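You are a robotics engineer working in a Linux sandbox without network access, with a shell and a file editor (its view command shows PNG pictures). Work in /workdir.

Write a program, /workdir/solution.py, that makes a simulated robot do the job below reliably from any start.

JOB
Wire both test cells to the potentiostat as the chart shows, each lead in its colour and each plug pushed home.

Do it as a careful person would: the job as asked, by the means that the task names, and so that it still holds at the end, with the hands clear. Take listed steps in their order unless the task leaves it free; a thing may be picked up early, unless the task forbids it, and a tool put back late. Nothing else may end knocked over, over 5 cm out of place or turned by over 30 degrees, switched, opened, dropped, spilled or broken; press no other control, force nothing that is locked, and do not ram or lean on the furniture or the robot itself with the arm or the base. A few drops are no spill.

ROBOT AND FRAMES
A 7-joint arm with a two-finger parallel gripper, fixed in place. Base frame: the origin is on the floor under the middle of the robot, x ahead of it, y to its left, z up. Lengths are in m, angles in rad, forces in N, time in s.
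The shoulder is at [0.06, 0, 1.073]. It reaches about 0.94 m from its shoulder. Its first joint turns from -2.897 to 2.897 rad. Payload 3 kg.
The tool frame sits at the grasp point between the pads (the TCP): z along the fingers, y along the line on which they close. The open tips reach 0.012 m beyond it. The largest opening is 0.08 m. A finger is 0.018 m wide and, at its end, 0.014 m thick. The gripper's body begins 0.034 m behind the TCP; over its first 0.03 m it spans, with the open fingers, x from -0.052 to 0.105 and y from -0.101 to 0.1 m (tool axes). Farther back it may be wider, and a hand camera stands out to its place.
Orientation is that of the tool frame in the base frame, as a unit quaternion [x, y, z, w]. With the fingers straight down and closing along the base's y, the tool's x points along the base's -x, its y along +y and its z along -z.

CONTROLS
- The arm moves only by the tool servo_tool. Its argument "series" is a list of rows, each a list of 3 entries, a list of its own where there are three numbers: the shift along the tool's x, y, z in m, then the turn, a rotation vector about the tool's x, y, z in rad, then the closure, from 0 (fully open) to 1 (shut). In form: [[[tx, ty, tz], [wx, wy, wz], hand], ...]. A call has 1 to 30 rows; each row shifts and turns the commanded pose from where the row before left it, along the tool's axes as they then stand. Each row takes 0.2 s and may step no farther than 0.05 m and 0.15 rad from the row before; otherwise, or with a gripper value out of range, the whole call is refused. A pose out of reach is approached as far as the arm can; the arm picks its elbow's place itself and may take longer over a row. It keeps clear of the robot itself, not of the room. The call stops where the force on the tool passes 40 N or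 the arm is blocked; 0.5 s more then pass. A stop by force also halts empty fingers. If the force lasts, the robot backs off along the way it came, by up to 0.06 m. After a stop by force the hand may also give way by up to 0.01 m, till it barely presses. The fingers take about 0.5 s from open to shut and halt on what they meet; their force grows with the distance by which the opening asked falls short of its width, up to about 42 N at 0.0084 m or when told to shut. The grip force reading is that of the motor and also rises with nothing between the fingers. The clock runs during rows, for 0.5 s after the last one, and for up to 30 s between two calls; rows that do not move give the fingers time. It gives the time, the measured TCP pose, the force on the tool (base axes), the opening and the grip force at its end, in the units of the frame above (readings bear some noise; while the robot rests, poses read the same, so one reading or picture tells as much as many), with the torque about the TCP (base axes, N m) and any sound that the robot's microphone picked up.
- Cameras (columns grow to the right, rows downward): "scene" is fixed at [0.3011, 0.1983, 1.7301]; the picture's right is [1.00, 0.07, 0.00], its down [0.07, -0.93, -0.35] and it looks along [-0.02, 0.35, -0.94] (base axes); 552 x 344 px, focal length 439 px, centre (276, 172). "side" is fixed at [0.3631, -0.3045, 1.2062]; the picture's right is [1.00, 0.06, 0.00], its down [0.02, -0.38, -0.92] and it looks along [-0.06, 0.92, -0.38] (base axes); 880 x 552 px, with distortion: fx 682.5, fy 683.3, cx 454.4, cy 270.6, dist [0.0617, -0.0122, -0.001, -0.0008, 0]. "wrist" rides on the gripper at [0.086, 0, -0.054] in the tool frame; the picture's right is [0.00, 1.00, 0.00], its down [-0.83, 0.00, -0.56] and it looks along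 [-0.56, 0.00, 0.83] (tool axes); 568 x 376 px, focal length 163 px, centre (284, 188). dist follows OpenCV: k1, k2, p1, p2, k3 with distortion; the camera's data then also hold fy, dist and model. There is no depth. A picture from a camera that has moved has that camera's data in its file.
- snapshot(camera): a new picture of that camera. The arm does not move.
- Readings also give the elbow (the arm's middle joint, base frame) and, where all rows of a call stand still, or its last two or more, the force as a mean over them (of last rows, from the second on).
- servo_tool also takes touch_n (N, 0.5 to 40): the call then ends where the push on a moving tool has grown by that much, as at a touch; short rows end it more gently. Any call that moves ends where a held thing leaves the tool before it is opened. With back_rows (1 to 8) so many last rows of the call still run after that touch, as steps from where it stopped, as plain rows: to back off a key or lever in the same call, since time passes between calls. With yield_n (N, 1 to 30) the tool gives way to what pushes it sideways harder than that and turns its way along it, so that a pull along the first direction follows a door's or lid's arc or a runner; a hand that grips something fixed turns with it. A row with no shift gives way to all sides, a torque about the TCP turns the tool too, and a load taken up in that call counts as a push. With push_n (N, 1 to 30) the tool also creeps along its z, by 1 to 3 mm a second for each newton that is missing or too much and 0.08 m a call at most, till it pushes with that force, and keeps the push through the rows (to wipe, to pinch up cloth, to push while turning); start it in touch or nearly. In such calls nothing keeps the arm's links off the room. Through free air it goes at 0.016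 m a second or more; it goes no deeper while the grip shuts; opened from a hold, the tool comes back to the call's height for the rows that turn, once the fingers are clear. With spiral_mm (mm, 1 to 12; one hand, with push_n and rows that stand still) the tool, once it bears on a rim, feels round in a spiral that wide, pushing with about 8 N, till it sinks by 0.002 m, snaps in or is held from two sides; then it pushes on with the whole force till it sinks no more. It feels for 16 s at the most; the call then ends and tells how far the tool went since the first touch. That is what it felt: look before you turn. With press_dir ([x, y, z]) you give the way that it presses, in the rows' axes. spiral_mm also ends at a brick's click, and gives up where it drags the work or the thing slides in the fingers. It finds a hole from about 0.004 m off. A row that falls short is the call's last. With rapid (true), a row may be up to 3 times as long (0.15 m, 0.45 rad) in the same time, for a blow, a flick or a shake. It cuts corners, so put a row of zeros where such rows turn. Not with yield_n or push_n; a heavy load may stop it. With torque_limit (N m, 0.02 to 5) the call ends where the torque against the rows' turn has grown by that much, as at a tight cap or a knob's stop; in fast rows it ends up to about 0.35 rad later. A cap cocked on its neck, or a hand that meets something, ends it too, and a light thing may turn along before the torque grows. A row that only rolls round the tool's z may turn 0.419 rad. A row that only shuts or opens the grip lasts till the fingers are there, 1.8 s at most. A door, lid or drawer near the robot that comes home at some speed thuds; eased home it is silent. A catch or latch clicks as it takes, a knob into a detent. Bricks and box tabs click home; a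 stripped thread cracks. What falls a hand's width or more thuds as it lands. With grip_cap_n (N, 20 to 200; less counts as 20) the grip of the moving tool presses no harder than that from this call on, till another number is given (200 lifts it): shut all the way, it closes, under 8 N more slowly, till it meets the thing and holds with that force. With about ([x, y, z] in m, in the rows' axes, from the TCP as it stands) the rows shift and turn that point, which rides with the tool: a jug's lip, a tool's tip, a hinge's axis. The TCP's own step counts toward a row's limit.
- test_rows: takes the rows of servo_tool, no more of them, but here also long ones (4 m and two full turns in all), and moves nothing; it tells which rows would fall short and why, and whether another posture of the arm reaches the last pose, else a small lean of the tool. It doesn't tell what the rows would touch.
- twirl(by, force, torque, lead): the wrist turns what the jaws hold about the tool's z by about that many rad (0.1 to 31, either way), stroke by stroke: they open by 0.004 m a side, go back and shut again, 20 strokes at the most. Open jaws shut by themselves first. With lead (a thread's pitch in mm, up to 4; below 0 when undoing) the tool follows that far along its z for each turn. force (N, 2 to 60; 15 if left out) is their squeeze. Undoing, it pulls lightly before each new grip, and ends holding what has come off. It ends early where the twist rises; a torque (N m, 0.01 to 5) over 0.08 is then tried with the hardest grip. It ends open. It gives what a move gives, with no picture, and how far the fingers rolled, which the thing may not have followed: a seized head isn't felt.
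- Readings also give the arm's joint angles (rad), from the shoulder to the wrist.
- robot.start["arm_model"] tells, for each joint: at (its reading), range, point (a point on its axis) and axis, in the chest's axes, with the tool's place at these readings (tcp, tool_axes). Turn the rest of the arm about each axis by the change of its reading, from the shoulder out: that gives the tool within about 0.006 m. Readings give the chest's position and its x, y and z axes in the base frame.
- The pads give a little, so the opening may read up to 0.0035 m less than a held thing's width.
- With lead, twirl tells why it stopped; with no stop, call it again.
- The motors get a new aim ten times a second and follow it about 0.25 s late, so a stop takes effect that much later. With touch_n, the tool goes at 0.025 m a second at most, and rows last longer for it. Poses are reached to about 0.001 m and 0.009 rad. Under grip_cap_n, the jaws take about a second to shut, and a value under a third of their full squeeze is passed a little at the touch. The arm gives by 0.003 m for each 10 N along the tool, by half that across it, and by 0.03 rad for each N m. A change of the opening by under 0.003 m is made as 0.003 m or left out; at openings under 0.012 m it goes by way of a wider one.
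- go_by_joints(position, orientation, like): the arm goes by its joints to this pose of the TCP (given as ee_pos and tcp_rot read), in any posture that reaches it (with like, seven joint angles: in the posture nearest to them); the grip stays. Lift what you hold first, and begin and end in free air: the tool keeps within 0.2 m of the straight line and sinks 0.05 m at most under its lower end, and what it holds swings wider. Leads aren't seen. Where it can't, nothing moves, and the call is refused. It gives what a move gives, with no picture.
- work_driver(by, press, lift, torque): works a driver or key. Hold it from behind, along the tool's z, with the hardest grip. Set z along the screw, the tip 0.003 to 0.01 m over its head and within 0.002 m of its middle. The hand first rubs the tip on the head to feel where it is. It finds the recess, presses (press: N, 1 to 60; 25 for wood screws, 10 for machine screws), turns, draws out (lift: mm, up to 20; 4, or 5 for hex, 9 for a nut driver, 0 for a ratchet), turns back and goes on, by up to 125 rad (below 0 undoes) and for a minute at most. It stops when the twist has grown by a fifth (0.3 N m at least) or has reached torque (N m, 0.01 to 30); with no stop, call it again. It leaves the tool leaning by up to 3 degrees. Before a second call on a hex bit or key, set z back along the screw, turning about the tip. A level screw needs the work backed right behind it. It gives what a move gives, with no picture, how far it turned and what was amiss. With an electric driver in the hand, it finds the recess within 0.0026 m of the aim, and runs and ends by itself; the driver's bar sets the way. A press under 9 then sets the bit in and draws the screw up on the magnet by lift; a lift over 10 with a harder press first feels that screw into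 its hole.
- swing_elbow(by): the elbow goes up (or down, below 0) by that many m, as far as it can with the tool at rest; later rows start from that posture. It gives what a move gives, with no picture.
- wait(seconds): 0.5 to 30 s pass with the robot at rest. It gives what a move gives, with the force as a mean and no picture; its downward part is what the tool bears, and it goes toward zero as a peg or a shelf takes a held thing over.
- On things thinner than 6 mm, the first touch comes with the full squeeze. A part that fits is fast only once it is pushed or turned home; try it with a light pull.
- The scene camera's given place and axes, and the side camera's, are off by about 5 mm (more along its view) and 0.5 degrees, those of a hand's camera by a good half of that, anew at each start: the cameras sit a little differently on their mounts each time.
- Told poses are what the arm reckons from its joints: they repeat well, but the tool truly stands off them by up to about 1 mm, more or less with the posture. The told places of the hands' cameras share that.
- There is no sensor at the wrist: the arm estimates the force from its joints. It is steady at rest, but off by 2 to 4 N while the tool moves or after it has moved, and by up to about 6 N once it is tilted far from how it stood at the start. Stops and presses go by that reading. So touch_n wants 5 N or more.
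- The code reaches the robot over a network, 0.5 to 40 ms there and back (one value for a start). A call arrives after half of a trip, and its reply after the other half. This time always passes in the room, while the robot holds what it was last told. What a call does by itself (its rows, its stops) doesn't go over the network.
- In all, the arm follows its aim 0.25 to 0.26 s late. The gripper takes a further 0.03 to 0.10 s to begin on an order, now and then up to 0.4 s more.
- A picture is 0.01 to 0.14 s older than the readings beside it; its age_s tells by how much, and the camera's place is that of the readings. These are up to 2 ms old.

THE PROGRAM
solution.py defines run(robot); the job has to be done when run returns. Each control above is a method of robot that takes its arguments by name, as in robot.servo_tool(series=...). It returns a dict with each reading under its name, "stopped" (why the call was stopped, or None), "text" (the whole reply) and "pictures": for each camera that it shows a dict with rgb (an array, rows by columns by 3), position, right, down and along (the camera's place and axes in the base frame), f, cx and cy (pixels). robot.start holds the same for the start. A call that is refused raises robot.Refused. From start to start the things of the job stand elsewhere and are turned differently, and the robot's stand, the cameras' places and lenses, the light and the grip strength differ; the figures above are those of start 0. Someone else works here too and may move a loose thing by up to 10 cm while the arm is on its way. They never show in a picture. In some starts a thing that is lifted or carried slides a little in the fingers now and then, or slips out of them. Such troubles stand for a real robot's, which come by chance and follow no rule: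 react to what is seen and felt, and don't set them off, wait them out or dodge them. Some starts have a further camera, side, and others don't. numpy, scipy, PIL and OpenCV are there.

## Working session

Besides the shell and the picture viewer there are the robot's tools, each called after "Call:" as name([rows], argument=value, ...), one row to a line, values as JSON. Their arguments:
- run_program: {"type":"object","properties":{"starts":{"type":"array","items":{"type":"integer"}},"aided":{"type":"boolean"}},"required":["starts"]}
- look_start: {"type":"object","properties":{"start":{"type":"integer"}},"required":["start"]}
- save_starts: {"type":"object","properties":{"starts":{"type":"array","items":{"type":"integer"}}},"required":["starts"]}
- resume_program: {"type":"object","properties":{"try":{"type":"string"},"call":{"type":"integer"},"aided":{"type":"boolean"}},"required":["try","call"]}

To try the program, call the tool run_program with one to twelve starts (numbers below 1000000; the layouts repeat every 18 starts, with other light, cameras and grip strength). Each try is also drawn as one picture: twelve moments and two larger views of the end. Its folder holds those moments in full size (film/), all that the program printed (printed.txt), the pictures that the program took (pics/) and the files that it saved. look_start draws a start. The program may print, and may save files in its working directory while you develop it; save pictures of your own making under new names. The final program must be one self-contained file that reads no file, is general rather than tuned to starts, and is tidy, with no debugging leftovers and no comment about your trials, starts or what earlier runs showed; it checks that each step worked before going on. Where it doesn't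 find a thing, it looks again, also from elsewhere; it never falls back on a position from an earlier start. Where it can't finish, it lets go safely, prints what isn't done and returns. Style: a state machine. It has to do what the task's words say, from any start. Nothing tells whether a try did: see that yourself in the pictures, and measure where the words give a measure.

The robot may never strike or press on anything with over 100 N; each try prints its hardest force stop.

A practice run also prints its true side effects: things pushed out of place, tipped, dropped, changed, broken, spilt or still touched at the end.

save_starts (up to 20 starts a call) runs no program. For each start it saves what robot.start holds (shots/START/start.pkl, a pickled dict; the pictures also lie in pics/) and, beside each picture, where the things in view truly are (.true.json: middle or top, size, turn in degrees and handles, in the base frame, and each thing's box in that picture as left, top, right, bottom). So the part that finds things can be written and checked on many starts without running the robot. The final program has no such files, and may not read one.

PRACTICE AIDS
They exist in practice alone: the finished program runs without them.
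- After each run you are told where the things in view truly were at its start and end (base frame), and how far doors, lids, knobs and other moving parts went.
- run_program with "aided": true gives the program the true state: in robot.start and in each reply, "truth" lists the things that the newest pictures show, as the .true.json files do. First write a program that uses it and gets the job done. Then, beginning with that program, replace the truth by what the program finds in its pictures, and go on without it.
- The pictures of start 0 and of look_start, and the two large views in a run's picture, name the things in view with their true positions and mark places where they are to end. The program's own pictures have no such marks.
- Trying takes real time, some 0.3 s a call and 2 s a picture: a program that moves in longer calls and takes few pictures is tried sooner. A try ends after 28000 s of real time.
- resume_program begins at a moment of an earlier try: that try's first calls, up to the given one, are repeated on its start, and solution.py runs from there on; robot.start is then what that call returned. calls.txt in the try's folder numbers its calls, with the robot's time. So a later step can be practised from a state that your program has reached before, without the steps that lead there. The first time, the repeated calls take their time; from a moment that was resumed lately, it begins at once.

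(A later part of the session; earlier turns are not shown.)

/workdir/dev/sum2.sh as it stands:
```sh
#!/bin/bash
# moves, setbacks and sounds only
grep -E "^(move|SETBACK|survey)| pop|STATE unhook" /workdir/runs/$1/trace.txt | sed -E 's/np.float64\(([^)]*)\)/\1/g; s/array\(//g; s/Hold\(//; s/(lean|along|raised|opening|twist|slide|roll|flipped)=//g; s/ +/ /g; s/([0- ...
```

```bash
cd /workdir; cat src/p6_job.py; cat dev/trace.py
```

```text
# ----------------------------------------------------------------------------------- job

BENCH_LEVEL = 0.735     # roughly; the pictures tell it exactly
CARRY_HEIGHT = 0.08
HANGING_HEIGHT = 0.42   # a lead that is held this high by one end hangs free
HELD_GAP = 0.0148       # what the opening reads with a plug's body between the pads
MAX_SETBACKS = 10       # since the last plug went home
SURVEY_POSES = [tool_pose(-0.29, -0.2, 0.15), tool_pose(-0.2, -0.08, 0.2, tilt=-0.2), tool_pose(-0.1, -0.21, 0.15),
                tool_pose(0.1, -0.21, 0.15), tool_pose(0.2, -0.08, 0.2, tilt=-0.2), tool_pose(0.32, -0.2, 0.15)]
FURTHER_POSES = [tool_pose(-0.3, -0.1, 0.14), tool_pose(-0.17, -0.15, 0.13), tool_pose(0, -0.08, 0.14),
                 tool_pose(0.17, -0.15, 0.13), tool_pose(0.36, -0.08, 0.14)]
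CALIBRATION_POSES = [
    tool_pose(-0.17, -0.08, 0.13, 0, 0.3), tool_pose(-0.17, -0.07, 0.14, 0.6, 0.3),
    tool_pose(-0.1, -0.07, 0.14, -0.6, 0.3), tool_pose(0, -0.06, 0.14, 0, 0, 0.3),
    tool_pose(0, -0.06, 0.13, 0, 0.55, -0.3), tool_pose(0.1, -0.07, 0.14, 0.6, 0.3),
    tool_pose(0.17, -0.07, 0.14, -0.6, 0.3), tool_pose(0.17, -0.08, 0.13, 0, 0.3)]


def shifted(pose, x=0.0, y=0.0, z=0.0):
    return Pose(pose.at + [x, y, z], pose.axes)


class Job:
    """The state machine. Each state is a method that gives the next state, or None at the end."""

    def __init__(self, robot):
        self.robot = robot
        self.arm = Arm(robot)
        self.sockets, self.plugs, self.mishaps, self.cleared_for = [], [], [], []
        self.furniture = self.hull = self.task = self.move = self.held = self.spot = None
        self.setbacks = self.most_home = self.tries = 0
        self.look_further = False

    def run(self):
        state = self.locate
        while state:
            trace("STATE", None, state.__name__)
            try:
                state = state()
            except self.robot.Refused as refusal:
                state = self.setback(f"A call was refused: {refusal}")

    def setback(self, what):
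        """Notes what went wrong. Gives the state in which to begin afresh."""
        print(what)
        trace("SETBACK", None, what)
        self.setbacks += 1
        if self.setbacks > MAX_SETBACKS:
            return self.give_up
        if self.held:
            return self.put_down
        return self.survey if self.sockets else self.locate if self.arm.bench is NO_SHIFT else self.study

    # Finding the instruments.

    def set_bench(self, front):
        """Puts the bench frame under a front that is given in the present bench frame."""
        self.arm.bench = self.arm.bench @ Pose(front.at - SOCKET_HEIGHT * UP, front.axes)

    def locate(self):
        """Finds the potentiostat roughly, in the first pictures or from places round the robot."""
        pictures = self.robot.start["pictures"]
        scene = View(pictures["scene"])
        bearing = yaw_of(scene.on_level(scene.centre, BENCH_LEVEL) - SHOULDER)
        views = [View(pictures[name]) for name in ("wrist", "side", "scene") if name in pictures]
        for offset in (0, -0.35, 0.35, -0.7, None):
            for view in views:
                found = find_potentiostat(view)
                if found:
                    self.set_bench(found[0])
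                    return self.study
            if offset is not None:
                lookout = SHOULDER + 0.48 * heading(bearing + offset)
                self.arm.move(tool_pose(*lookout, bearing + offset, 0.1))
                views = [self.arm.look()]
        return self.setback("The potentiostat was not found.")

    def study(self):
        """Reads the chart and measures the sockets."""
        arm = self.arm
        for place in (tool_pose(0, -0.15, 0.26), tool_pose(0, -0.08, 0.25, tilt=0.6), tool_pose(0.05, -0.15, 0.22, tilt=0.2)):
            arm.move(place)
            view = arm.look()
            found = find_potentiostat(view)
            if not found:
                continue
            self.set_bench(found[0])
            view.pose = arm.bench.inverse() @ view.told
            cells, wires = find_cells(view), read_chart(view)
            trace("study", None, (found[0].at, found[1], cells, wires))
            if cells and wires and [min(wire for wire in wires if k in wire[1:])[0] for k in range(3, 9)] == found[1]:
                break
        else:
            return self.setback("The chart or the cells could not be made out.")
        views = [view]
        for place in CALIBRATION_POSES:
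            arm.move(place)
            views.append(arm.look())
        cell_row = [(x, WHITE) for x in CELL_X]
        rows = [cell_row, list(zip(CHANNEL_X, found[1])), cell_row]
        guesses = [[x, 0, SOCKET_HEIGHT, 0] for x in (cells[0], 0, cells[1])]
        arm.mount, fronts, sound = calibrate(views, arm.bench, arm.mount, guesses, rows)
        if not sound:
            return self.setback("The sockets could not be measured.")
        middle = front_pose([*fronts[1, :2], fronts[:, 2].mean(), yaw_of(np.cross(UP, fronts[2, :3] - fronts[0, :3]))])
        self.set_bench(middle)
        fronts = [Pose(middle.into(front[:3]) + SOCKET_HEIGHT * UP, np.eye(3)) for front in fronts]
        self.furniture = furniture_map(fronts[::2])
        places = [front.at + [x, -BODY_LENGTH / 2, 0] for front, row in zip(fronts, rows) for x, _ in row]
        self.sockets = [None] * len(places)
        for colour, *ends in wires:
            pair = [Socket(f"{COLOUR_NAMES[colour]} socket {k + 1}", colour, np.r_[places[k], 0, 0, 0]) for k in ends]
            for k, socket, partner in zip(ends, pair, pair[::-1]):
                socket.partner, self.sockets[k] = partner, socket
        trace("sockets", None, np.array(places)[[1, 5, 10]])
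        return self.survey

    # Choosing what to do.

    def survey(self):
        """Looks the bench over for all plugs and cords."""
        arm = self.arm
        arm.opening = MAX_OPENING
        arm.unwind()
        self.hull = Hull()
        places = SURVEY_POSES + FURTHER_POSES * self.look_further
        for place in sorted(places, key=lambda place: place.at[0], reverse=bool(arm.pose.at[0] > 0)):
            if not arm.move(place) and arm.reply["stopped"]:
                return self.unhook
            self.hull.add(arm.look())
        earlier, self.plugs = self.plugs, []
        for colour in range(3):
            plugs = find_plugs(self.hull, colour, self.sockets, earlier)
            if len(plugs) >= 2:
                pair_plugs(plugs, self.hull)
            self.plugs += plugs
        self.look_further = sum(plug.cord is not None for plug in self.plugs) < len(self.sockets)
        trace("survey", None, self)
        return self.check

    def check(self):
        """Checks that the plugs are still home. One that was heard to come out is the one that has moved most."""
        seated = {plug.socket: plug for plug in self.plugs if plug.socket}
        moved = {socket: socket.depth - seated[socket].at[1] if socket in seated else np.inf
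                 for socket in self.sockets if socket.clicked}
        for socket, distance in moved.items():
            if "pop" in self.arm.sounds:
                socket.clicked = distance < min(max(moved.values()), 0.0035)
            elif socket in seated and seated[socket].share > 0.5:
                socket.clicked, socket.depth = distance < 0.006, seated[socket].at[1]
        self.arm.sounds.clear()
        if len(self.sockets) - len(self.undone()) > self.most_home:
            self.most_home, self.setbacks, self.mishaps = len(self.sockets) - len(self.undone()), 0, []
        return self.choose if self.undone() else self.finish

    def undone(self):
        """The sockets that have no plug home, or whose plug's cord leads to a wrong socket."""
        done = {plug.socket for plug in self.plugs if plug.socket and plug.socket.clicked
                and (plug.cord is None or plug.mate.socket in (None, plug.socket.partner))}
        return [socket for socket in self.sockets if socket not in done]

    def surroundings(self, plug, filled=()):
        """What is round a plug, or will be once further sockets are filled."""
        plugs = self.plugs + [Plug(socket.colour, socket.home, 0.0, socket) for socket in filled]
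        return Surroundings(self.furniture, plugs, self.hull, plug, self.arm.bench.into(SHOULDER), self.mishaps)

    def plan(self, plug, socket, clear_of=None):
        """The ways to take the plug to the socket or, if they are poor, to an easier place; the best first.

        With no socket, the plug is only to be got clear of the wire that will hang from another socket.
        """
        surroundings = self.surroundings(plug)
        moves = plan_moves(surroundings, plug, socket) if socket else []
        if not plug.socket and (not moves or moves[0].cost > SHIFT_COST + 3):
            wires = [(other, 1.5) for other in self.sockets
                     if other.colour != plug.colour and other.home[0] < other.partner.home[0] and not socket]
            detours = plan_shifts(surroundings, plug, wires + [(clear_of, np.inf)] * bool(clear_of))
            if plug.at[1] > -0.13 or not detours:
                detours += plan_tugs(surroundings, plug)
            moves += [replace(move, cost=move.cost + SHIFT_COST * bool(socket)) for move in detours]
        moves.sort(key=lambda move: move.cost)
        trace("task", None, (plug.params, socket and socket.name, moves and (round(moves[0].cost, 2), moves[0].hold, moves[0].goal, moves[0].tug)))
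        return moves

    def hemmed_in(self, plug, socket):
        """The loose plugs that would be hard to take if a lead were begun with this plug and socket."""
        if not socket or plug.socket or plug.mate.socket:
            return []
        hemmed = []
        for other in self.plugs:
            filled = [socket] if other is plug.mate else [socket, socket.partner]
            covered = other is not plug.mate and clearance(other.params, socket) < 0
            near = other.at[1] > -0.11 and min(abs(end.home[0] - other.at[0]) for end in filled) < 0.11
            if other is not plug and not other.socket and (covered or near and self.cramps(filled, other)):
                hemmed.append(other)
        return hemmed

    def cramps(self, filled, plug):
        """Whether plugs in these sockets would make a loose plug hard to take."""
        cost = taking_cost(self.surroundings(plug, filled), plug)
        return cost > 9 and cost >= taking_cost(self.surroundings(plug), plug) + 2

    def choose(self):
        """Picks the plug to move next."""
        least = np.inf
        for harm, plug, socket in open_tasks(self.plugs, self.sockets):
            if harm < least:
                harm += 3 * len(self.hemmed_in(plug, socket))
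                trace("harm", None, (round(harm, 1), len(self.hemmed_in(plug, socket))))
                moves = self.plan(plug, socket) if harm < least else []
                if moves and harm + 0.4 * moves[0].cost < least:
                    least, self.task = harm + 0.4 * moves[0].cost, (plug, socket, None)
        return self.make_room if least < np.inf else self.setback("No plug can be taken as things lie.")

    def make_room(self):
        """Before a lead is begun, turns to any loose plug that it would hem in."""
        plug, socket, _ = self.task
        for other in self.hemmed_in(plug, socket):
            if self.cleared_for.count(socket) + self.cleared_for.count(socket.partner) < 4:
                moves = self.plan(other, None, socket)
                if moves and moves[0].cost < 18:
                    self.cleared_for.append(socket)
                    self.task = (other, None, socket)
                    break
        return self.inspect

    # Moving one plug.

    def refresh(self, plug, views):
        """Fits the plug anew to close views. Tells whether it is still there."""
        fresh = refine_plug(views, plug.colour, plug.params, (0.003, 0.003, 0.002, 0.1, 0.1, 0.005))
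        trace("refresh", None, fresh and (fresh.params - plug.params, round(fresh.share, 2)))
        if not fresh or fresh.share < 0.2:
            return False
        plug.params = fresh.params * [1, 1, 1, 1, 1, 0]
        if plug.at[2] < PLUG_WIDTH / 2 + 0.0015 and abs(plug.params[4]) < 0.07:     # it lies flat on the bench
            plug.params[[2, 4]] = PLUG_WIDTH / 2, 0
        return True

    def note_mishap(self):
        self.mishaps.append(self.move.hold.fingertips(self.move.plug.params))

    def inspect(self):
        """Looks at the plug from close by and settles how to take it."""
        arm, plug = self.arm, self.task[0]
        arm.unwind()
        x, y = np.clip(plug.at[0], -0.3, 0.4), min(plug.at[1] + 0.03, -0.06)
        for side in (1, -1) if arm.pose.at[0] > x else (-1, 1):
            arm.move(tool_pose(x + 0.045 * side, y, 0.11, tilt=0.15))
            self.hull.add(arm.look())
        if not self.refresh(plug, self.hull.views[-2:]):
            return self.setback("The plug is no longer where it lay.")
        face_forward(self.hull, plug)
        for move in self.plan(*self.task)[:12]:
            self.move, hold, params = move, move.hold, move.plug.params
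            landing = hold.tool(params, hold.slide)
            if arm.reaches(*self.way_to(landing), landing, hold.tool(params), hold.shut().tool(move.goal)):
                trace("move", None, (params, move.socket and move.socket.name or move.tug and "TUG", move.cost, move.hold, move.goal))
                return self.take
            self.note_mishap()
        return self.setback("The plug is out of reach.")

    def way_to(self, tool):
        """Waypoints to 5 cm over a pose. The hand turns where it cannot meet the instruments."""
        yaw = yaw_of(-tool.axes[:, 0])
        yaw += 2 * np.pi * (yaw < -2.3)
        x, y = tool.at[0], min(tool.at[1], -0.06 - 0.07 * np.sin(min(abs(yaw), np.pi / 2)))
        return [tool_pose(x, y, 0.11, yaw / 2, 0.25), Pose(np.array([x, y, 0.11]), tool.axes), shifted(tool, z=0.055)]

    def take(self):
        """Lowers the fingers round the plug and shuts them."""
        arm, plug, hold = self.arm, self.move.plug, self.move.hold
        arm.opening = 0.05
        arm.move(*self.way_to(hold.tool(plug.params, hold.slide)))
        view = arm.look()
        if not self.move.tug and view.shows(plug.pose.out(plug_corners())):
            if not self.refresh(plug, [view]) or not self.refresh(plug, [view, *self.hull.views[-2:]]):
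                return self.leave("The plug is no longer where it lay.")
        landing, tool = hold.tool(plug.params, hold.slide), hold.tool(plug.params)
        arm.opening = hold.opening
        arm.move(shifted(landing, z=0.045))
        arm.move(landing, step=0.003, touch_n=7)
        if hold.slide and arm.pose.at[2] < landing.at[2] + 0.003:
            arm.move(tool, step=0.003, touch_n=7)
        if np.linalg.norm(arm.pose.at - tool.at) > 0.004:
            arm.move(shifted(landing, z=arm.pose.at[2] + 0.002 - landing.at[2]), touch_n=7)
            self.note_mishap()
            return self.leave("The fingers met something on their way.")
        arm.grip(0)
        on_body = not self.move.tug and abs(hold.along) < 0.02
        if not (HELD_GAP - 0.0015 if on_body else 0.0008) < arm.gap < HELD_GAP + 0.0015:
            arm.grip(hold.opening)
            self.note_mishap()
            return self.leave("The fingers did not shut on the plug alone.")
        self.held = hold.shut().tool(np.zeros(6)).inverse()
        return self.unplug if plug.socket else self.carry if self.move.socket else self.shift

    def tool_at(self, params):
        """Where the tool stands when the held plug has this pose."""
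        return plug_pose(params) @ self.held.inverse()

    def held_at(self):
        return (self.arm.pose @ self.held).at

    def shift(self):
        """Draws the plug over the bench to an easier place. If a cord gets taut, it is given slack again."""
        arm = self.arm
        start = shifted(arm.pose, z=0.003)
        if not arm.move(start, shifted(self.tool_at(self.move.goal), z=0.003), touch_n=8):
            way = np.linalg.norm(arm.pose.at - start.at)
            arm.move(arm.pose.towards(start, 0.05 / max(way, 0.05)), touch_n=12)
            self.note_mishap()
        arm.grip(LET_GO_OPENING)
        return self.leave(None if self.task[2] else "A plug had to be drawn clear first.")

    def unplug(self):
        """Draws a plug that is not home, or in a wrong socket, straight out."""
        self.arm.move(shifted(self.arm.pose, y=-0.025), step=0.003)
        self.arm.sounds.clear()
        self.move.plug.socket.clicked = False
        return self.carry

    def lookout(self):
        """The place for sighting the held plug: beside its socket, whose colour would blur its outline."""
        return self.tool_at([self.move.goal[0] + SOCKET_PITCH * self.move.socket.inward, -0.06, CARRY_HEIGHT, 0, 0, 0])

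    def carry(self):
        """Draws the plug from under the sockets, lifts it and takes it near its socket.

        A lead that may be hooked into another is lifted till it has slid out, and is laid down afresh.
        """
        arm, socket, lookout = self.arm, self.move.socket, self.lookout()
        clear = shifted(arm.pose, y=min(0, -0.07 - self.held_at()[1]), z=0.004)
        above = shifted(clear, z=CARRY_HEIGHT - self.held_at()[2])
        way = [clear, above, Pose(np.r_[self.way_to(above)[0].at[:2], above.at[2]], above.axes)]
        tangle = find_tangle(self.move.plug, socket, self.plugs, self.sockets)
        trace("tangle", None, tangle)
        if tangle is not None:
            x, y = tangle[0], np.clip(tangle[1] + 0.05, -0.2, -0.1)
            places = [(x, y, 0.28), (x, y, HANGING_HEIGHT), (socket.home[0] + 0.2 * socket.inward, -0.13, HANGING_HEIGHT)]
            way += [self.tool_at([*place, 0, 0, 0]) for place in places]
        if abs(lookout.at[0] - way[-1].at[0]) > 0.1:
            way.append(shifted(lookout, y=-0.05))
        self.tries = 0
        if arm.move(*way, lookout, touch_n=12):
            return self.sight
        self.note_mishap()
        return self.setback("The plug caught on something or slipped.")

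    def sight(self):
        """Measures how the plug sits in the fingers."""
        view = self.arm.look()
        view.pose = (self.arm.pose @ self.held).inverse() @ view.pose
        params, share = fit_held_plug(view, self.move.plug.colour)
        trace("held", None, (params, share))
        if share > 0.35:
            self.held = self.held @ plug_pose(params)
            if -0.017 < self.held.inverse().at[1] < 0.004 and abs(params[4]) < 0.35:
                return self.insert
        self.note_mishap()
        return self.setback("The plug does not sit in the fingers as it should.")

    def insert(self):
        """Feels for the hole and pushes till the plug clicks home. A pin that binds is rocked."""
        arm, goal = self.arm, self.move.goal
        before = self.tool_at(goal - [0, PIN_LENGTH + 0.008, 0, 0, 0, 0])
        over = shifted(before, z=CARRY_HEIGHT - goal[2])
        pin = self.held.out(np.array([0, (BODY_LENGTH + PIN_LENGTH) / 2, 0])).tolist()
        arm.sounds.discard("snap")

        def depth():
            return self.held_at()[1] - goal[1] + PIN_LENGTH

        if arm.move(over, before, touch_n=8):
            arm.move(self.tool_at(goal), step=0.002, touch_n=8)
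            trace("touch", None, self.held_at() - goal[:3])
            if "snap" not in arm.sounds and depth() < 0.005:
                arm.push(20, spiral_mm=4)
            for rock in (0, 0.11, -0.22, 0.11):
                if "snap" not in arm.sounds and depth() > 0.002 and arm.gap > 0.01:
                    arm.push(24, rock, about=pin)
            trace("pushed", None, ("snap" in arm.sounds, self.held_at() - goal[:3]))
        if "snap" in arm.sounds:
            self.move.socket.clicked, self.move.socket.depth = True, goal[1]
            return self.let_go
        if depth() > 0.008:
            self.note_mishap()
            return self.let_go
        self.tries += 1
        arm.move(before, step=0.005)
        arm.move(over, self.lookout())
        return self.sight if self.tries < 3 and arm.gap > 0.01 else self.setback("The plug did not go in.")

    def let_go(self):
        """Opens the fingers and takes them off the plug in its socket."""
        arm = self.arm
        arm.grip(LET_GO_OPENING)
        arm.move(shifted(arm.pose, y=-0.012, z=0.02), step=0.012)
        return self.leave(None if self.move.socket.clicked else "The plug stuck before it was home.")

    def put_down(self):
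        """Lays a plug that could not be plugged in back on the bench."""
        arm, plug, hold = self.arm, self.move.plug, self.move.hold.shut()
        if arm.gap > 0.01:
            goal = plan_rest(self.surroundings(plug), plug, hold, np.r_[self.held_at(), 0, 0, 0], False)[1]
            tool = hold.tool([*self.held_at()[:2] - [0, 0.03], PLUG_WIDTH / 2, 0, 0, 0] if goal is None else goal)
            arm.move(shifted(tool, z=arm.pose.at[2] - tool.at[2]), touch_n=10)
            if not arm.move(shifted(arm.pose, z=tool.at[2] + 0.002 - arm.pose.at[2]), step=0.003, touch_n=8):
                arm.move(shifted(arm.pose, z=0.002))
        arm.grip(LET_GO_OPENING)
        return self.leave()

    def leave(self, why=None):
        """Takes the empty hand up, feeling for a cord that may have caught on it. Gives the next state."""
        self.held, self.spot = None, self.arm.pose.at
        onward = self.setback(why) if why else self.survey if self.setbacks <= MAX_SETBACKS else self.give_up
        free = self.arm.move(*self.way_to(self.arm.pose)[::-1], touch_n=7) or not self.arm.reply["stopped"]
        return onward if free else self.unhook

    def unhook(self):
        """Gives a cord that has caught on a finger some slack and tips it off to either side."""
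        arm = self.arm
        x = (arm.pose.at if self.spot is None else self.spot)[0]
        for side in (0, 1, -1):
            arm.move(tool_pose(x + 0.05 * side, -0.08, 0.09, 0, 0.25, 0.4 * side), touch_n=10)
            arm.opening = MAX_OPENING
        arm.move(tool_pose(x, -0.12, 0.16), touch_n=7)
        return self.setback("A cord caught on the hand.")

    # The end.

    def finish(self):
        print("Both cells are wired and all plugs are home.")

    def give_up(self):
        """Lays down what the hand holds and tells what is left."""
        if self.held:
            return self.put_down
        print("Not done:", ", ".join(socket.name for socket in self.undone()) if self.sockets else "all of the wiring")


def run(robot):
    Job(robot).run()

import pickle as _pk, time as _tm, os as _os
np.set_printoptions(precision=4,suppress=True,linewidth=200)
_N=[0];_T0=_tm.time()
def log(*a):
    with open('trace.txt','a') as f: print(*a,file=f)
def drawmap(hull,plugs,z=2):
    S=np.array([hull.solid(c) for c in range(3)])
    im=np.full(S.shape[2:]+(3,),200,np.uint8);im[hull.seen[1]<2]=170
    top=np.where(S.any(1),(S*GRID_Z[None,:,None,None].astype(np.float32)).max(1),-1)
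    for c in range(3):
        m=(top[c]>0)&(top[c]>=top.max(0));col=np.zeros(3);col[2-c]=1
        im[m]=np.clip((110+top[c][m][:,None]*4800)*col+np.maximum(top[c][m][:,None]-.02,0)*3000*(1-col),0,255)
    im=cv2.resize(im,None,fx=z,fy=z,interpolation=cv2.INTER_NEAREST)
    f=lambda p:(((np.asarray(p)[...,:2]-GRID_CORNER)/CELL+.5)*z).astype(np.int32)
    for p in plugs:
        cv2.arrowedLine(im,tuple(f(p.on_axis(-.015))),tuple(f(p.on_axis(.031))),(0,0,0),1,tipLength=.2)
        if p.cord is not None:
            for q in f(p.cord)[::2]: cv2.circle(im,tuple(q),0,(0,255,255),-1)
    return im[::-1].copy()
def trace(kind,reply,x=None):
    if kind=='servo':
        _N[0]+=1
        log(f"  [{_N[0]}] t{reply['time_s']} p{reply['ee_pos']} F{reply['ft_force']} {reply.get('mean force','')} gap{reply['finger_gap']} {reply.get('heard','')} {({k:v for k,v in x.items() if k!='press_dir'}) if x else ''} {(reply['stopped'] or '')[:90]}")
    elif kind=='look':
        _N[0]+=1
        _os.makedirs('looks',exist_ok=True)
        pic=dict(reply['pictures']['wrist']);pic['png']=cv2.imencode('.png',pic.pop('rgb'))[1]
        _pk.dump(dict(pic=pic,truth=reply.get('truth'),bench=(x.bench.at,x.bench.axes),mount=(x.mount.at,x.mount.axes),reply={k:v for k,v in x.reply.items() if k not in('pictures',)}),open(f'looks/{_N[0]:04d}.pkl','wb'))
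        log(f'  [{_N[0]}] look')
    elif kind=='survey':
        _os.makedirs('maps',exist_ok=True)
        cv2.imwrite(f'maps/{_N[0]:04d}.png',drawmap(x.hull,x.plugs))
        log(f'survey [{_N[0]}] real {_tm.time()-_T0:.0f}')
        for p in x.plugs: log('  plug',p.colour,np.r_[p.params[:3],p.yaw,p.params[4:]],round(p.share,2),p.socket and p.socket.name)
    else: log(kind,x)
```

```bash
cd /workdir; for s in 46 45 38; do echo "== $s"; dev/sum2.sh 017_start$s 150; done
```

```text
== 46
[30] move ([-0.092, -0.067 , 0.008 , 0.246, False, 3.183, 0.25, -0.003, 0.001, 0.03, 0, 0.0, 0, False), [-0.092, -0.12 , 0.008 , 0. )
[56] move ([-0.106, -0.102, 0.008 , 0.376, False, 2.148, 0.25, -0.003, 0.001, 0.03, 0, 0.0, 0, False), [-0.086, -0.1 , 0.008 , 0. )
[82] move ([-0.195, -0.176, 0.008 , 0.325, 'green socket 2', 1.481, 0.25, -0.011, 0.001, 0.03, 0, 0.0, 0.0, False), [-0.265, -0.015 , 0.044, 0. )
[113] move ([-0.117, -0.126, 0.008 , -1.031, 'green socket 4', 1.974, 0.25, -0.011, 0.001, 0.03, 0, 0.0, 0.0, False), [-0.12 , -0.015, 0.045, 0. )
[142] move ([ 0.120, -0.153, 0.008 , 0.298, 'red socket 11', 1.322, 0.25, -0.011, 0.001, 0.03, 0, 0.0, 0.0, False), [ 0.265, -0.015 , 0.045, 0. )
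[181] move ([ 0.053, -0.173, 0.008 , 1.332, 'red socket 9', 1.611, 0.35, -0.007, 0.001, 0.03, 0, 0.0, 0.0, False), [ 0.12 , -0.015, 0.045, 0. )
[210] move ([-0.269, -0.142, 0.008 , -0.286, False, 1.819, 0.25, -0.003, 0.001, 0.03, 0, 0.0, 0, False), [-0.269, -0.16 , 0.008 , 0. )
[234] move ([ 0.028, -0.064, 0.008 , 0.788 , False, 5.634, 0.25, -0.003, 0.001, 0.034, -0.2, 0.0, -0.2, False), [ 0.008, -0.12 , 0.008 , 0. )
[262] move ([-0.09 , -0.093, 0.008 , 0.215 , 'blue socket 1', 1.297, 0.25, -0.007, 0.001, 0.03, 0, 0.0, 0.0, False), [-0.305, -0.015 , 0.044, 0. )
[291] move ([-0.084, -0.090, 0.008 , -0.856, 'blue socket 5', 3.848, 0.25, -0.011, 0.001, 0.03, 0, 0.0, 0.0, False), [-0.08 , -0.015, 0.045, 0. )
[322] move ([-0.268, -0.157, 0.008 , -0.194, 'red socket 3', 2.999, 0.25, -0.003, 0.001, 0.03, 0, 0.0, 0.0, False), [-0.225, -0.015 , 0.044, 0. )
[351] move ([-0.331, -0.114, 0.008 , 0.802, 'red socket 6', 4.058, 0.35, -0.003, 0.004, 0.03, 0, 0.0, 0.0, False), [-0.04 , -0.015, 0.045, 0. )
[390] move ([ 0.168 , -0.167, 0.008 , 0.076, 'TUG', 16.124, 0.05, 0.0, 0.001, 0.016, 0, 0.0, 0.0, False), [ 0.170, -0.247, 0.008 , 0.076)
[415] move ([ 0.263, -0.168, 0.008 , -0.412, 'green socket 10', 1.307, 0.25, -0.003, 0.001, 0.03, 0, 0.0, 0.0, False), [ 0.225, -0.015 , 0.045, 0. )
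[454] move ([ 0.331, -0.184 , 0.008 , -1.359, -0.073, -0. ]), 'green socket 7', 2.64, 0.25, -0.007, 0.001, 0.03, 0, 0.02, 0.0, False), [ 0.04 , -0.015
[486] move ([ 0.011, -0.118, 0.008 , 0.827, 'blue socket 8', 1.988, 0.25, -0.003, 0.001, 0.03, 0, 0.0, 0.0, False), [ 0.08 , -0.015, 0.045, 0. )
[515] move ([ 0.155, -0.163, 0.008 , -0.538, 'TUG', 14.474, 0.05, 0.0, 0.001, 0.016, 0, 0.0, 0.0, False), [ 0.146, -0.202, 0.008 , -0.538)
SETBACK A plug had to be drawn clear first.
[541] move ([ 0.178, -0.082, 0.008 , -0.589 , 'blue socket 12', 8.955, 0.15, -0.003, 0.004, 0.04, 0.4, -0.05, 0.0, False), [ 0.305, -0.015 , 0.045, 0.
SETBACK The fingers met something on their way.
[566] move ([ 0.178, -0.084, 0.008 , -0.600, 'blue socket 12', 10.022, 0.45, -0.007, 0.004, 0.034, 0.2, -0.05, 0.0, False), [ 0.305, -0.015 , 0.045, 0
SETBACK The fingers did not shut on the plug alone.
[590] move ([ 0.188, -0.059, 0.008 , -0.542, 'blue socket 12', 10.808, 0.25, -0.007, 0.004, 0.04, 0.4, -0.05, 0.0, False), [ 0.305, -0.015 , 0.045, 0.
SETBACK The fingers did not shut on the plug alone.
[614] move ([ 0.157, -0.151, 0.008 , -0.285, 'TUG', 13.734, 0.05, 0.0, 0.001, 0.016, 0, 0.0, 0.0, False), [ 0.149, -0.221, 0.008 , -0.285)
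SETBACK A plug had to be drawn clear first.
[638] move ([ 0.179, -0.108, 0.008 , -0.863, 'blue socket 12', 5.974, 0.25, -0.007, 0.001, 0.034, 0.2, -0.05, 0.0, False), [ 0.305, -0.015 , 0.045, 0.
SETBACK The fingers did not shut on the plug alone.
[662] move ([ 0.200, -0.095, 0.008 , -0.831, 'blue socket 12', 8.814, 0.35, -0.003, 0.001, 0.04, 0.4, -0.02, 0.0, False), [ 0.305, -0.015 , 0.045, 0. 
[692] 
== 45
[30] move ([-0.128 , -0.076, 0.008 , 0.175, False, 3.201, 0.25, -0.003, 0.001, 0.03, 0, 0.0, 0, False), [-0.048, -0.16 , 0.008, 0. )
[54] move ([-0.210, -0.143, 0.008 , -0.102, 'green socket 2', 0.860, 0.25, -0.007, 0.001, 0.03, 0, 0.0, 0.0, False), [-0.264, -0.015, 0.045, 0. )
[83] move ([-0.128, -0.131, 0.008 , -1.034, 'green socket 4', 1.835, 0.25, -0.007, 0.001, 0.03, 0, 0.0, 0.0, False), [-0.12 , -0.015, 0.045, 0. )
[112] move ([ 0.162, -0.089, 0.008 , 0.961, False, 7.907, 0.42, 0.012, 0.001, 0.034, -0.2, 0.0, 0, False), [ 0.122, -0.16 , 0.008 , 0. )
[140] move ([ 0.183, -0.160, 0.008 , -0.519, 'red socket 11', 1.476, 0.25, -0.007, 0.001, 0.03, 0, 0.0, 0.0, False), [ 0.265, -0.015, 0.044, 0. )
[171] move ([ 0.149, -0.130, 0.008 , 1.664, 'red socket 9', 1.427, 0.25, -0.011, 0.001, 0.03, 0, 0.0, 0.0, False), [ 0.12 , -0.015, 0.045, 0. )
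[206] move ([-0.293, -0.104, 0.008 , 0.155, False, 1.979, 0.25, -0.003, 0.001, 0.03, 0, 0.0, 0, False), [-0.273, -0.16 , 0.008 , 0.2 )
[232] move ([-0.054, -0.154, 0.008 , 0.224, 'blue socket 1', 2.725, 0.25, -0.011, 0.001, 0.023, 0, 0.0, 0.0, False), [-0.304, -0.015, 0.045, 0. )
[263] move ([-0.071, -0.125, 0.008 , -1.189, 'blue socket 5', 3.975, 0.35, -0.003, 0.001, 0.04, 0.4, 0.0, 0.0, False), [-0.08 , -0.015, 0.045, 0. )
[294] move ([-0.261, -0.144, 0.008 , -0.239, 'red socket 3', 2.433, 0.15, -0.007, 0.001, 0.023, 0, 0.0, 0.0, False), [-0.224, -0.015, 0.045, 0. )
[327] move ([-0.35 , -0.109, 0.008 , 0.807, 'red socket 6', 5.160, 0.25, -0.003, 0.004, 0.034, -0.2, 0.0, 0.0, False), [-0.04 , -0.015, 0.045, 0. )
[358] move ([ 0.280, -0.122, 0.008 , 0.254, False, 1.063, 0.25, -0.003, 0.001, 0.03, 0, 0.0, 0, False), [ 0.280, -0.16 , 0.008 , 0. )
[384] move ([ 0.061, -0.065, 0.008 , 0.317, 'blue socket 12', 2.045, 0.25, -0.007, 0.004, 0.03, 0, 0.0, 0.0, False), [ 0.305, -0.015, 0.044, 0. )
[413] move ([ 0.081 , -0.116, 0.008 , 1.209, 'blue socket 8', 4.452, 0.35, -0.003, 0.004, 0.034, -0.2, 0.0, 0.0, False), [ 0.08 , -0.015, 0.045, 0. )
SETBACK The plug stuck before it was home.
[450] move ([ 0.080, -0.019, 0.045, -0.006 , 0.027 , -0. ]), 'blue socket 8', 8.851, 0.25, -0.007, 0.001, 0.023, 0, -0.04, 0.0, False), [ 0.08 , -0.01
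SETBACK The plug did not go in.
[499] move ([ 0.100, -0.098, 0.010, 0.766, -0.059, 0. ]), 'blue socket 8', 2.715, 0.25, -0.007, 0.001, 0.03, 0, 0.0, 0.0, False), [ 0.08 , -0.015, 0.0
[528] move ([ 0.276, -0.153, 0.008 , 0.287, 'green socket 10', 1.874, 0.25, -0.007, 0.001, 0.03, 0, 0.0, 0.0, False), [ 0.225, -0.015, 0.044, 0. )
[559] move ([ 0.340, -0.101, 0.008 , -0.723, 'green socket 7', 3.144, 0.35, -0.003, 0.001, 0.034, 0.2, 0.0, 0.0, False), [ 0.04 , -0.015, 0.045, 0. )
[590] 
== 38
[30] move ([ 0.188 , -0.169, 0.008 , -0.309, False, 8.360, 0.25, -0.014, 0.001, 0.03, 0, -0.05, 0, False), [ 0.128, -0.18 , 0.008, 0. )
[57] move ([ 0.180, -0.041, 0.008 , 0.287, 'red socket 9', 2.374, 0.35, -0.007, 0.001, 0.03, 0, 0.0, 0.0, False), [ 0.12 , -0.015, 0.045, 0. )
[96] move ([ 0.239 , -0.051, 0.008 , -0.247 , 'red socket 11', 1.260, 0.25, -0.007, 0.001, 0.03, 0, 0.0, 0.0, False), [ 0.264, -0.015 , 0.045, 0. )
[135] move ([-0.278, -0.072, 0.008 , 0.156, False, 5.053, 0.25, -0.003, 0.001, 0.03, 0, 0.0, 0, False), [-0.298, -0.14 , 0.008 , 1. )
[171] move ([-0.112, -0.084, 0.008 , 0.354, False, 3.506, 0.25, -0.003, 0.001, 0.03, 0, 0.0, 0, False), [-0.092, -0.14 , 0.008 , 0. )
[205] move ([-0.227, -0.119, 0.008 , -0.445 , 'green socket 2', 0.860, 0.25, -0.007, 0.001, 0.03, 0, 0.0, 0.0, False), [-0.265, -0.015 , 0.044, 0. )
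[236] move ([-0.143, -0.119, 0.008 , -0.848, 'green socket 4', 2.535, 0.15, -0.011, 0.001, 0.03, 0, 0.0, 0.0, False), [-0.12 , -0.015, 0.045, 0. )
[275] move ([ 0.051, -0.076, 0.008 , -0.522, False, 5.074, 0.25, -0.003, 0.001, 0.023, 0, 0.0, 0, False), [ 0.011, -0.1 , 0.008 , 0. )
[309] move ([ 0.084, -0.099, 0.008 , -0.267, False, 3.336, 0.25, -0.003, 0.001, 0.03, 0, 0.0, 0, False), [ 0.044, -0.16 , 0.008 , 0. )
[343] move ([ 0.129, -0.179, 0.008 , 0.042, 'green socket 7', 0.860, 0.25, -0.007, 0.001, 0.03, 0, 0.0, 0.0, False), [ 0.04 , -0.015, 0.045, 0. )
[382] move ([ 0.202, -0.178, 0.008 , -0.017, 'green socket 10', 1.660, 0.25, -0.011, 0.001, 0.03, 0, 0.0, 0.0, False), [ 0.224, -0.015 , 0.045, 0. )
[411] move ([-0.217, -0.196 , 0.008 , 0.183 , 'TUG', 7.370, 0.05, 0.0, 0.001, 0.024, 0, 0.0, 0.0, False), [-0.211 , -0.275, 0.008 , 0.183 )
[445] move ([-0.218, -0.140, 0.008, 0.022, -0.104, 0. ]), False, 9.626, 0.25, -0.026, 0.001, 0.03, 0, 0.0, 0, False), [-0.218, -0.18 , 0.008 , 0. )
[479] move ([-0.110, -0.119, 0.008 , 0.312, 'blue socket 1', 1.460, 0.25, -0.007, 0.001, 0.03, 0, 0.0, 0.0, False), [-0.305, -0.015 , 0.044, 0. )
[519] move ([-0.152 , -0.195, 0.008 , -1.232, 'blue socket 5', 2.735, 0.25, -0.003, 0.001, 0.034, 0.2, 0.0, 0.0, False), [-0.08 , -0.015, 0.045, 0. )
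[558] move ([-0.216, -0.176, 0.011, -0.069, 0.055, -0. ]), 'red socket 3', 1.375, 0.25, -0.003, 0.001, 0.03, 0, 0.0, 0.0, False), [-0.225, -0.015 , 0.
[600] move ([-0.325, -0.136, 0.008 , 1.048, 'red socket 6', 4.233, 0.25, -0.003, 0.001, 0.034, -0.2, 0.01, 0.0, False), [-0.04 , -0.015, 0.045, 0. )
[640] move ([ 0.051, -0.152, 0.008 , -0.249, 'blue socket 8', 2.329, 0.25, -0.011, 0.001, 0.03, 0, 0.0, 0.0, False), [ 0.08 , -0.015, 0.045, 0. )
[679] move ([-0.007, -0.099, 0.008 , 0.704, 'blue socket 12', 2.48, 0.35, -0.007, 0.001, 0.034, -0.2, 0.0, 0.0, False), [ 0.304, -0.015 , 0.045, 0. )
[708] 
```

```bash
cd /workdir; cat dev/seg.sh; dev/seg.sh 017_start45 413 500 | cut -c1-220
```

```text
#!/bin/bash
# seg.sh run a b [width]
awk -v a=$2 -v b=$3 '{ if (match($0,/^  \[[0-9]+\]/)) {n=substr($0,4,RLENGTH-4)+0} if (n>=a && n<=b) print }' /workdir/runs/$1/trace.txt | grep -v "^task\|^harm\|^cand\|^  plug\|^test" | sed -E 's/np.float64\(([^)]*)\)/\1/g; s/array\(//g; s/ +/ /g; s/: the force on the tool changed.*//; s/(\.[0-9]{4})[0-9]+/\1/g' | cut -c1-${4:-150}
 [413] look
pairs (0, [(-838.4, [25.6, 18.3], [67, 60]), (2208.0, [1375.9, 2180.2], [66, 69]), (2299.0, [9528.1, 2710.4], [66, 7])])
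pairs (1, [(-368.2, [13.7, 5.3], [65, 67]), (3043.2, [16715.4, 21959.4], [82, 21]), (3051.8, [20372.5, 16937.4], [82, 21])])
pairs (2, [(-348.6, [4.7, 4.5], [67, 67]), (2480.3, [3253.4, 2342.0], [82, 81]), (2618.7, [12353.7, 4025.5], [82, 13])])
survey [413] real 1190
STATE check
STATE choose
STATE make_room
STATE inspect
 [414] t758.1 p[0.5802, -0.0647, 0.935] F[0.5, -1.2, -0.7] [0.07, -1.56, -0.48] gap0.0799 
 [415] t759.7 p[0.5797, -0.0649, 0.9345] F[-0.5, -1.3, -0.8] gap0.0799 {'joints': [-0.094, 0.126, -0.031, 2.297, 0.007, 0.723, 0.654]} 
 [416] t761.6 p[0.5425, -0.2202, 0.845] F[0.1, -0.8, -0.6] [0.53, -1.24, -0.87] gap0.0799 
 [417] look
 [418] t763.3 p[0.4787, -0.2834, 0.8453] F[1.2, -1.0, -0.3] [1.03, -1.09, -0.41] gap0.0799 
 [419] look
refresh ([-0.0002, 0.0007, -0.0011, 0.0183, 0.045 , -0.0001]), 0.89)
move ([ 0.081 , -0.1161, 0.008 , 1.2098, 0. , -0. ]), 'blue socket 8', 4.4522, Hold(lean=0.35, along=-0.003, raised=0.0045, opening=0.034, twist=-0.2,
STATE take
 [420] t766.4 p[0.4874, -0.2316, 0.8086] F[1.4, -1.7, -0.5] [1.46, -2.01, -1.03] gap0.05 
 [421] look
refresh ([-0.0002, -0.0001, -0.0002, -0.0034, 0.0001, -0.0001]), 0.91)
refresh ([ 0.0001, -0.0001, -0.0002, 0.0018, -0.0037, -0.0002]), 0.9)
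 [422] t767.6 p[0.4872, -0.232, 0.7991] F[0.8, -1.6, 0.0] [1.0, -1.57, -0.13] gap0.034 
 [423] t771.7 p[0.4867, -0.2322, 0.7546] F[1.0, -0.8, 0.9] [0.85, -0.8, 0.72] gap0.034 {'touch_n': 7} 
 [424] t772.7 p[0.4866, -0.2322, 0.7546] F[0.9, -0.7, 0.6] [0.86, -0.77, 0.77] gap0.0152 
STATE carry
tangle None
 [425] t779.5 p[0.5001, -0.2965, 0.8255] F[0.5, 0.0, -0.5] [0.24, -0.17, -0.55] gap0.0148 {'touch_n': 12} 
STATE sight
 [426] look
held ([ 0.0008, 0.0015, -0.0002, -0.0071, -0.0178, 0.0025]), 0.8)
STATE insert
 [427] t783.8 p[0.5422, -0.2804, 0.7907] F[1.3, -1.0, -0.1] [1.25, -0.9, -0.03] gap0.0148 {'touch_n': 8} 
 [428] t786.4 p[0.5516, -0.2898, 0.7907] F[2.4, -1.9, -2.1] gap0.0148 {'touch_n': 8} stopped in row 10
touch [-0.0001 -0.0113 -0. ]
 [429] t803.9 p[0.5563, -0.2934, 0.7906] F[-16.3, -3.0, 2.2] [-5.71, 4.07, -0.83] gap0.0148 {'push_n': 20, 'spiral_mm': 4} 
 [430] t805.6 p[0.5567, -0.2934, 0.7906] F[-25.9, 7.6, 5.9] [-24.94, 6.15, 5.62] gap0.0152 {'push_n': 24, 'about': [-0.0218, -0.0009, 0.0201]} 
 [431] t807.4 p[0.5568, -0.2936, 0.7896] F[-27.7, 8.9, 10.1] [-27.79, 8.38, 10.25] gap0.0152 {'push_n': 24, 'about': [-0.0218, -0.0009, 0.0201]} 
 [432] t809.1 p[0.559, -0.2957, 0.7912] F[-22.9, 4.8, 0.7] [-23.03, 4.99, 0.56] gap0.0152 {'push_n': 24, 'about': [-0.0218, -0.0009, 0.0201]} 
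 [433] t810.8 p[0.559, -0.2959, 0.7896] F[-28.0, 6.9, 3.7] [-27.96, 6.91, 3.49] gap0.0152 {'push_n': 24, 'about': [-0.0218, -0.0009, 0.0201]} 
pushed (False, [-0.001 , -0.0022, -0.0014]))
STATE let_go
 [434] t812.0 p[0.5594, -0.2962, 0.7888] F[1.1, -0.4, -2.4] [-0.27, -0.2, -1.6] gap0.0259 
 [435] t813.3 p[0.561, -0.289, 0.8097] F[0.6, -2.2, -1.2] [0.53, -1.9, -1.25] gap0.0259 
SETBACK The plug stuck before it was home.
 [436] t818.3 p[0.5351, -0.2625, 0.8455] F[1.5, -1.6, -0.1] [1.53, -1.5, -0.21] gap0.0259 {'touch_n': 7} 
STATE survey
 [437] t820.5 p[0.5785, -0.0644, 0.935] F[-0.2, -2.7, -2.1] [-0.32, -2.4, -1.81] gap0.0799 
 [438] t822.2 p[0.5796, -0.0647, 0.9348] F[0.6, -1.0, -1.4] gap0.0799 {'joints': [-0.044, 0.124, -0.08, 2.299, 0.017, 0.719, 0.649]} 
 [439] t824.2 p[0.6932, 0.0909, 0.8841] F[0.4, -1.1, -1.4] [0.71, -1.15, -1.27] gap0.0799 
 [440] look
 [441] t826.1 p[0.7141, -0.0579, 0.935] F[0.0, -0.7, -0.2] [0.06, -1.02, -0.54] gap0.0799 
 [442] look
 [443] t828.1 p[0.5518, -0.0365, 0.885] F[2.1, -2.1, -0.7] [1.74, -2.13, -0.49] gap0.0799 
 [444] look
 [445] t830.4 p[0.4105, -0.1784, 0.8848] F[1.1, -1.5, -0.7] [0.78, -1.78, -0.58] gap0.0799 
 [446] look
 [447] t832.5 p[0.4318, -0.341, 0.9349] F[1.8, -0.7, -0.5] [1.56, -1.19, -0.65] gap0.0799 
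 [448] look
 [449] t834.6 p[0.262, -0.34, 0.8847] F[2.8, -2.2, -0.2] [2.31, -2.38, -0.3] gap0.0799 
 [450] look
pairs (0, [(-835.0, [24.8, 17.0], [65, 60]), (2215.9, [1350.1, 2224.6], [63, 69]), (2304.8, [9529.2, 2767.3], [63, 7])])
pairs (1, [(-364.2, [13.2, 4.9], [65, 68]), (3056.8, [16586.3, 22305.1], [82, 21]), (3065.3, [20402.4, 17179.1], [82, 22])])
pairs (2, [(-848.5, [4.5, 4.7], [67, 68]), (2441.7, [1547.4, 1889.5], [82, 82]), (2550.9, [12704.8, 2680.9], [82, 7])])
survey [450] real 1306
STATE check
STATE choose
STATE make_room
STATE inspect
 [451] t839.8 p[0.5813, -0.0652, 0.9345] F[-0.1, -1.8, 0.3] [0.34, -1.62, 0.36] gap0.0799 
 [452] t840.6 p[0.5797, -0.0652, 0.9353] F[-0.1, -1.6, 0.1] gap0.0799 {'joints': [-0.089, 0.122, -0.035, 2.3, 0.009, 0.717, 0.654]} 
 [453] t842.5 p[0.5624, -0.2384, 0.8446] F[0.4, -1.1, -1.2] [0.71, -1.48, -1.39] gap0.0799 
 [454] look
 [455] t844.2 p[0.4985, -0.3018, 0.8449] F[1.3, -1.5, -1.5] [0.92, -1.46, -1.6] gap0.0799 
 [456] look
refresh ([ 0.0001, -0.0011, 0.0007, 0.0071, 0.0231, -0.0001]), 0.57)
move ([ 0.0804, -0.0198, 0.0458, -0.006 , 0.027 , -0. ]), 'blue socket 8', 8.8512, Hold(lean=0.25, along=-0.007, raised=0.0015, opening=0.023, twist=0
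STATE take
 [457] t846.3 p[0.5252, -0.2648, 0.8419] F[1.0, -1.7, -0.1] [1.1, -1.66, -0.04] gap0.05 
 [458] look
refresh ([-0.0004, -0.0033, 0.0054, 0.0029, 0.2175, -0.0002]), 0.66)
refresh ([ 0.0002, 0.0046, -0.0031, 0.0117, 0.0649, -0.0003]), 0.42)
 [459] t848.0 p[0.5268, -0.2662, 0.8205] F[1.5, -1.1, -0.2] [1.37, -1.25, 0.1] gap0.0229 
 [460] t851.9 p[0.526, -0.2658, 0.776] F[0.7, -0.2, -0.7] [0.71, -0.1, -0.53] gap0.0229 {'touch_n': 7} 
 [461] t855.7 p[0.5535, -0.2924, 0.7887] F[1.3, -0.2, -1.4] [1.23, -0.15, -1.33] gap0.0229 {'touch_n': 7} 
 [462] t856.6 p[0.5535, -0.2924, 0.7887] F[1.8, -0.7, -0.7] [1.61, -0.36, -0.85] gap0.0152 
STATE unplug
 [463] t859.3 p[0.5365, -0.2752, 0.7891] F[0.6, -1.4, -1.8] [0.71, -1.5, -1.76] gap0.0152 
STATE carry
tangle None
 [464] t864.4 p[0.4975, -0.2935, 0.8232] F[0.4, -1.2, -1.6] [0.88, -1.21, -1.87] gap0.0152 {'touch_n': 12} 
STATE sight
 [465] look
held ([ 0.0007, -0.0027, -0.0003, 0.0021, -0.1627, -0.0504]), 0.8695)
STATE insert
 [466] t868.8 p[0.5419, -0.2806, 0.7859] F[1.7, -1.6, -0.4] [1.57, -1.47, -0.3] gap0.0152 {'touch_n': 8} 
 [467] t870.7 p[0.5461, -0.2855, 0.7861] F[-0.4, -0.1, -0.3] gap0.0152 {'touch_n': 8} stopped in row 6
touch [ 0.0003 -0.0174 -0.0007]
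 [468] t887.8 p[0.5457, -0.2867, 0.7865] F[-3.9, 8.3, 1.1] [-4.74, 4.91, -0.74] gap0.0152 {'push_n': 20, 'spiral_mm': 4} 
pushed (False, [ 0.0013, -0.0168, -0.0003]))
 [469] t889.1 p[0.5423, -0.2839, 0.787] F[0.6, -1.3, -0.5] [0.23, -1.33, -0.39] gap0.0152 
 [470] t890.7 p[0.499, -0.294, 0.8222] F[2.0, -1.1, -1.1] [1.93, -0.95, -0.94] gap0.0152 
STATE sight
 [471] look
held ([ 0.0002, -0.0006, 0.0011, 0.0028, 0.0552, -0.0038]), 0.8494)
STATE insert
 [472] t895.1 p[0.5419, -0.2813, 0.7863] F[0.6, -0.9, 0.0] [0.74, -1.0, -0.03] gap0.0152 {'touch_n': 8} 
 [473] t897.0 p[0.5478, -0.2854, 0.7851] F[0.4, -0.8, -0.2] gap0.0152 {'touch_n': 8} stopped in row 7
touch [-0.0009 -0.0172 -0.0009]
 [474] t913.9 p[0.5471, -0.2868, 0.7859] F[-3.4, 4.3, -0.6] [-4.41, 4.02, -0.9] gap0.0152 {'push_n': 20, 'spiral_mm': 4} 
pushed (False, [ 0.0006, -0.0167, -0.0001]))
 [475] t915.3 p[0.5445, -0.2845, 0.7867] F[1.2, -2.5, -0.8] [1.14, -2.45, -0.77] gap0.0152 
 [476] t916.8 p[0.4991, -0.2935, 0.8209] F[1.9, -2.4, -1.2] [1.72, -2.26, -1.06] gap0.0152 
STATE sight
 [477] look
held ([ 0.0001, 0.0005, 0.0005, 0.0004, 0.0385, -0.0042]), 0.8777)
STATE insert
 [478] t921.2 p[0.5421, -0.2806, 0.7855] F[0.4, -1.3, 0.1] [0.35, -1.36, 0.05] gap0.0152 {'touch_n': 8} 
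 [479] t923.2 p[0.548, -0.2864, 0.7852] F[-0.8, 0.4, 0.2] gap0.0152 {'touch_n': 8} stopped in row 7
touch [-0.0002 -0.0161 -0.0004]
 [480] t940.4 p[0.5472, -0.2879, 0.7854] F[-3.5, 4.8, -0.7] [-4.82, 4.36, -0.51] gap0.0152 {'push_n': 20, 'spiral_mm': 4} 
pushed (False, [ 0.0014, -0.0156, -0.0003]))
 [481] t941.8 p[0.5442, -0.2837, 0.7867] F[1.1, -2.0, 0.2] [1.3, -2.25, 0.31] gap0.0152 
 [482] t943.3 p[0.499, -0.2949, 0.8201] F[0.7, -2.0, -0.6] [0.28, -2.12, -0.73] gap0.0152 
SETBACK The plug did not go in.
STATE put_down
 [483] t946.2 p[0.4825, -0.2516, 0.8196] F[1.0, -2.5, -1.7] [1.15, -2.42, -1.69] gap0.0152 {'touch_n': 10} 
 [484] t951.2 p[0.4832, -0.2528, 0.7592] F[-0.4, 0.3, 2.8] gap0.0152 {'touch_n': 8} stopped in row 22
 [485] t952.4 p[0.483, -0.2524, 0.7603] F[0.8, -0.3, -0.7] [1.01, -0.47, -0.67] gap0.0152 
 [486] t953.3 p[0.483, -0.2524, 0.7603] F[1.0, -0.4, -0.6] [0.98, -0.36, -0.56] gap0.0259 
 [487] t957.8 p[0.4829, -0.2517, 0.8447] F[0.6, -1.5, -2.0] [0.56, -1.5, -1.97] gap0.0259 {'touch_n': 7} 
STATE survey
 [488] t960.1 p[0.261, -0.3404, 0.8843] F[0.1, -1.0, -1.1] [0.15, -1.19, -1.22] gap0.0799 
 [489] look
 [490] t962.2 p[0.4312, -0.3409, 0.9347] F[0.4, -2.5, 0.4] [0.07, -2.39, 0.13] gap0.0799 
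 [491] look
 [492] t964.3 p[0.4097, -0.178, 0.8851] F[-0.1, -2.6, -0.3] [0.16, -2.4, -0.19] gap0.0799 
 [493] look
 [494] t966.6 p[0.5514, -0.0362, 0.8854] F[0.3, -2.5, -1.0] [0.53, -2.29, -0.87] gap0.0799 
 [495] look
 [496] t968.7 p[0.7141, -0.058, 0.9348] F[-0.5, -1.5, -1.1] [-0.26, -1.45, -0.99] gap0.0799 
 [497] look
 [498] t970.6 p[0.6926, 0.0911, 0.8852] F[1.2, -2.1, 0.0] [1.21, -1.96, -0.22] gap0.0799 
 [499] look
pairs (0, [(-835.4, [25.8, 16.9], [66, 60]), (2139.4, [935.9, 2248.2], [69, 69]), (2304.7, [8248.5, 2693.1], [69, 7])])
pairs (1, [(-364.2, [13.4, 5.9], [65, 67]), (3050.0, [16669.2, 21710.4], [82, 22]), (3058.6, [20377.5, 16748.0], [82, 22])])
pairs (2, [(-341.8, [4.7, 4.7], [67, 67]), (2512.9, [3603.4, 2636.0], [82, 81]), (2641.1, [12639.6, 4344.5], [82, 8])])
survey [499] real 1564
STATE check
STATE choose
STATE make_room
STATE inspect
 [500] t975.8 p[0.5419, -0.2476, 0.8448] F[0.6, -2.6, -0.4] [0.5, -2.35, -0.49] gap0.0799 
```

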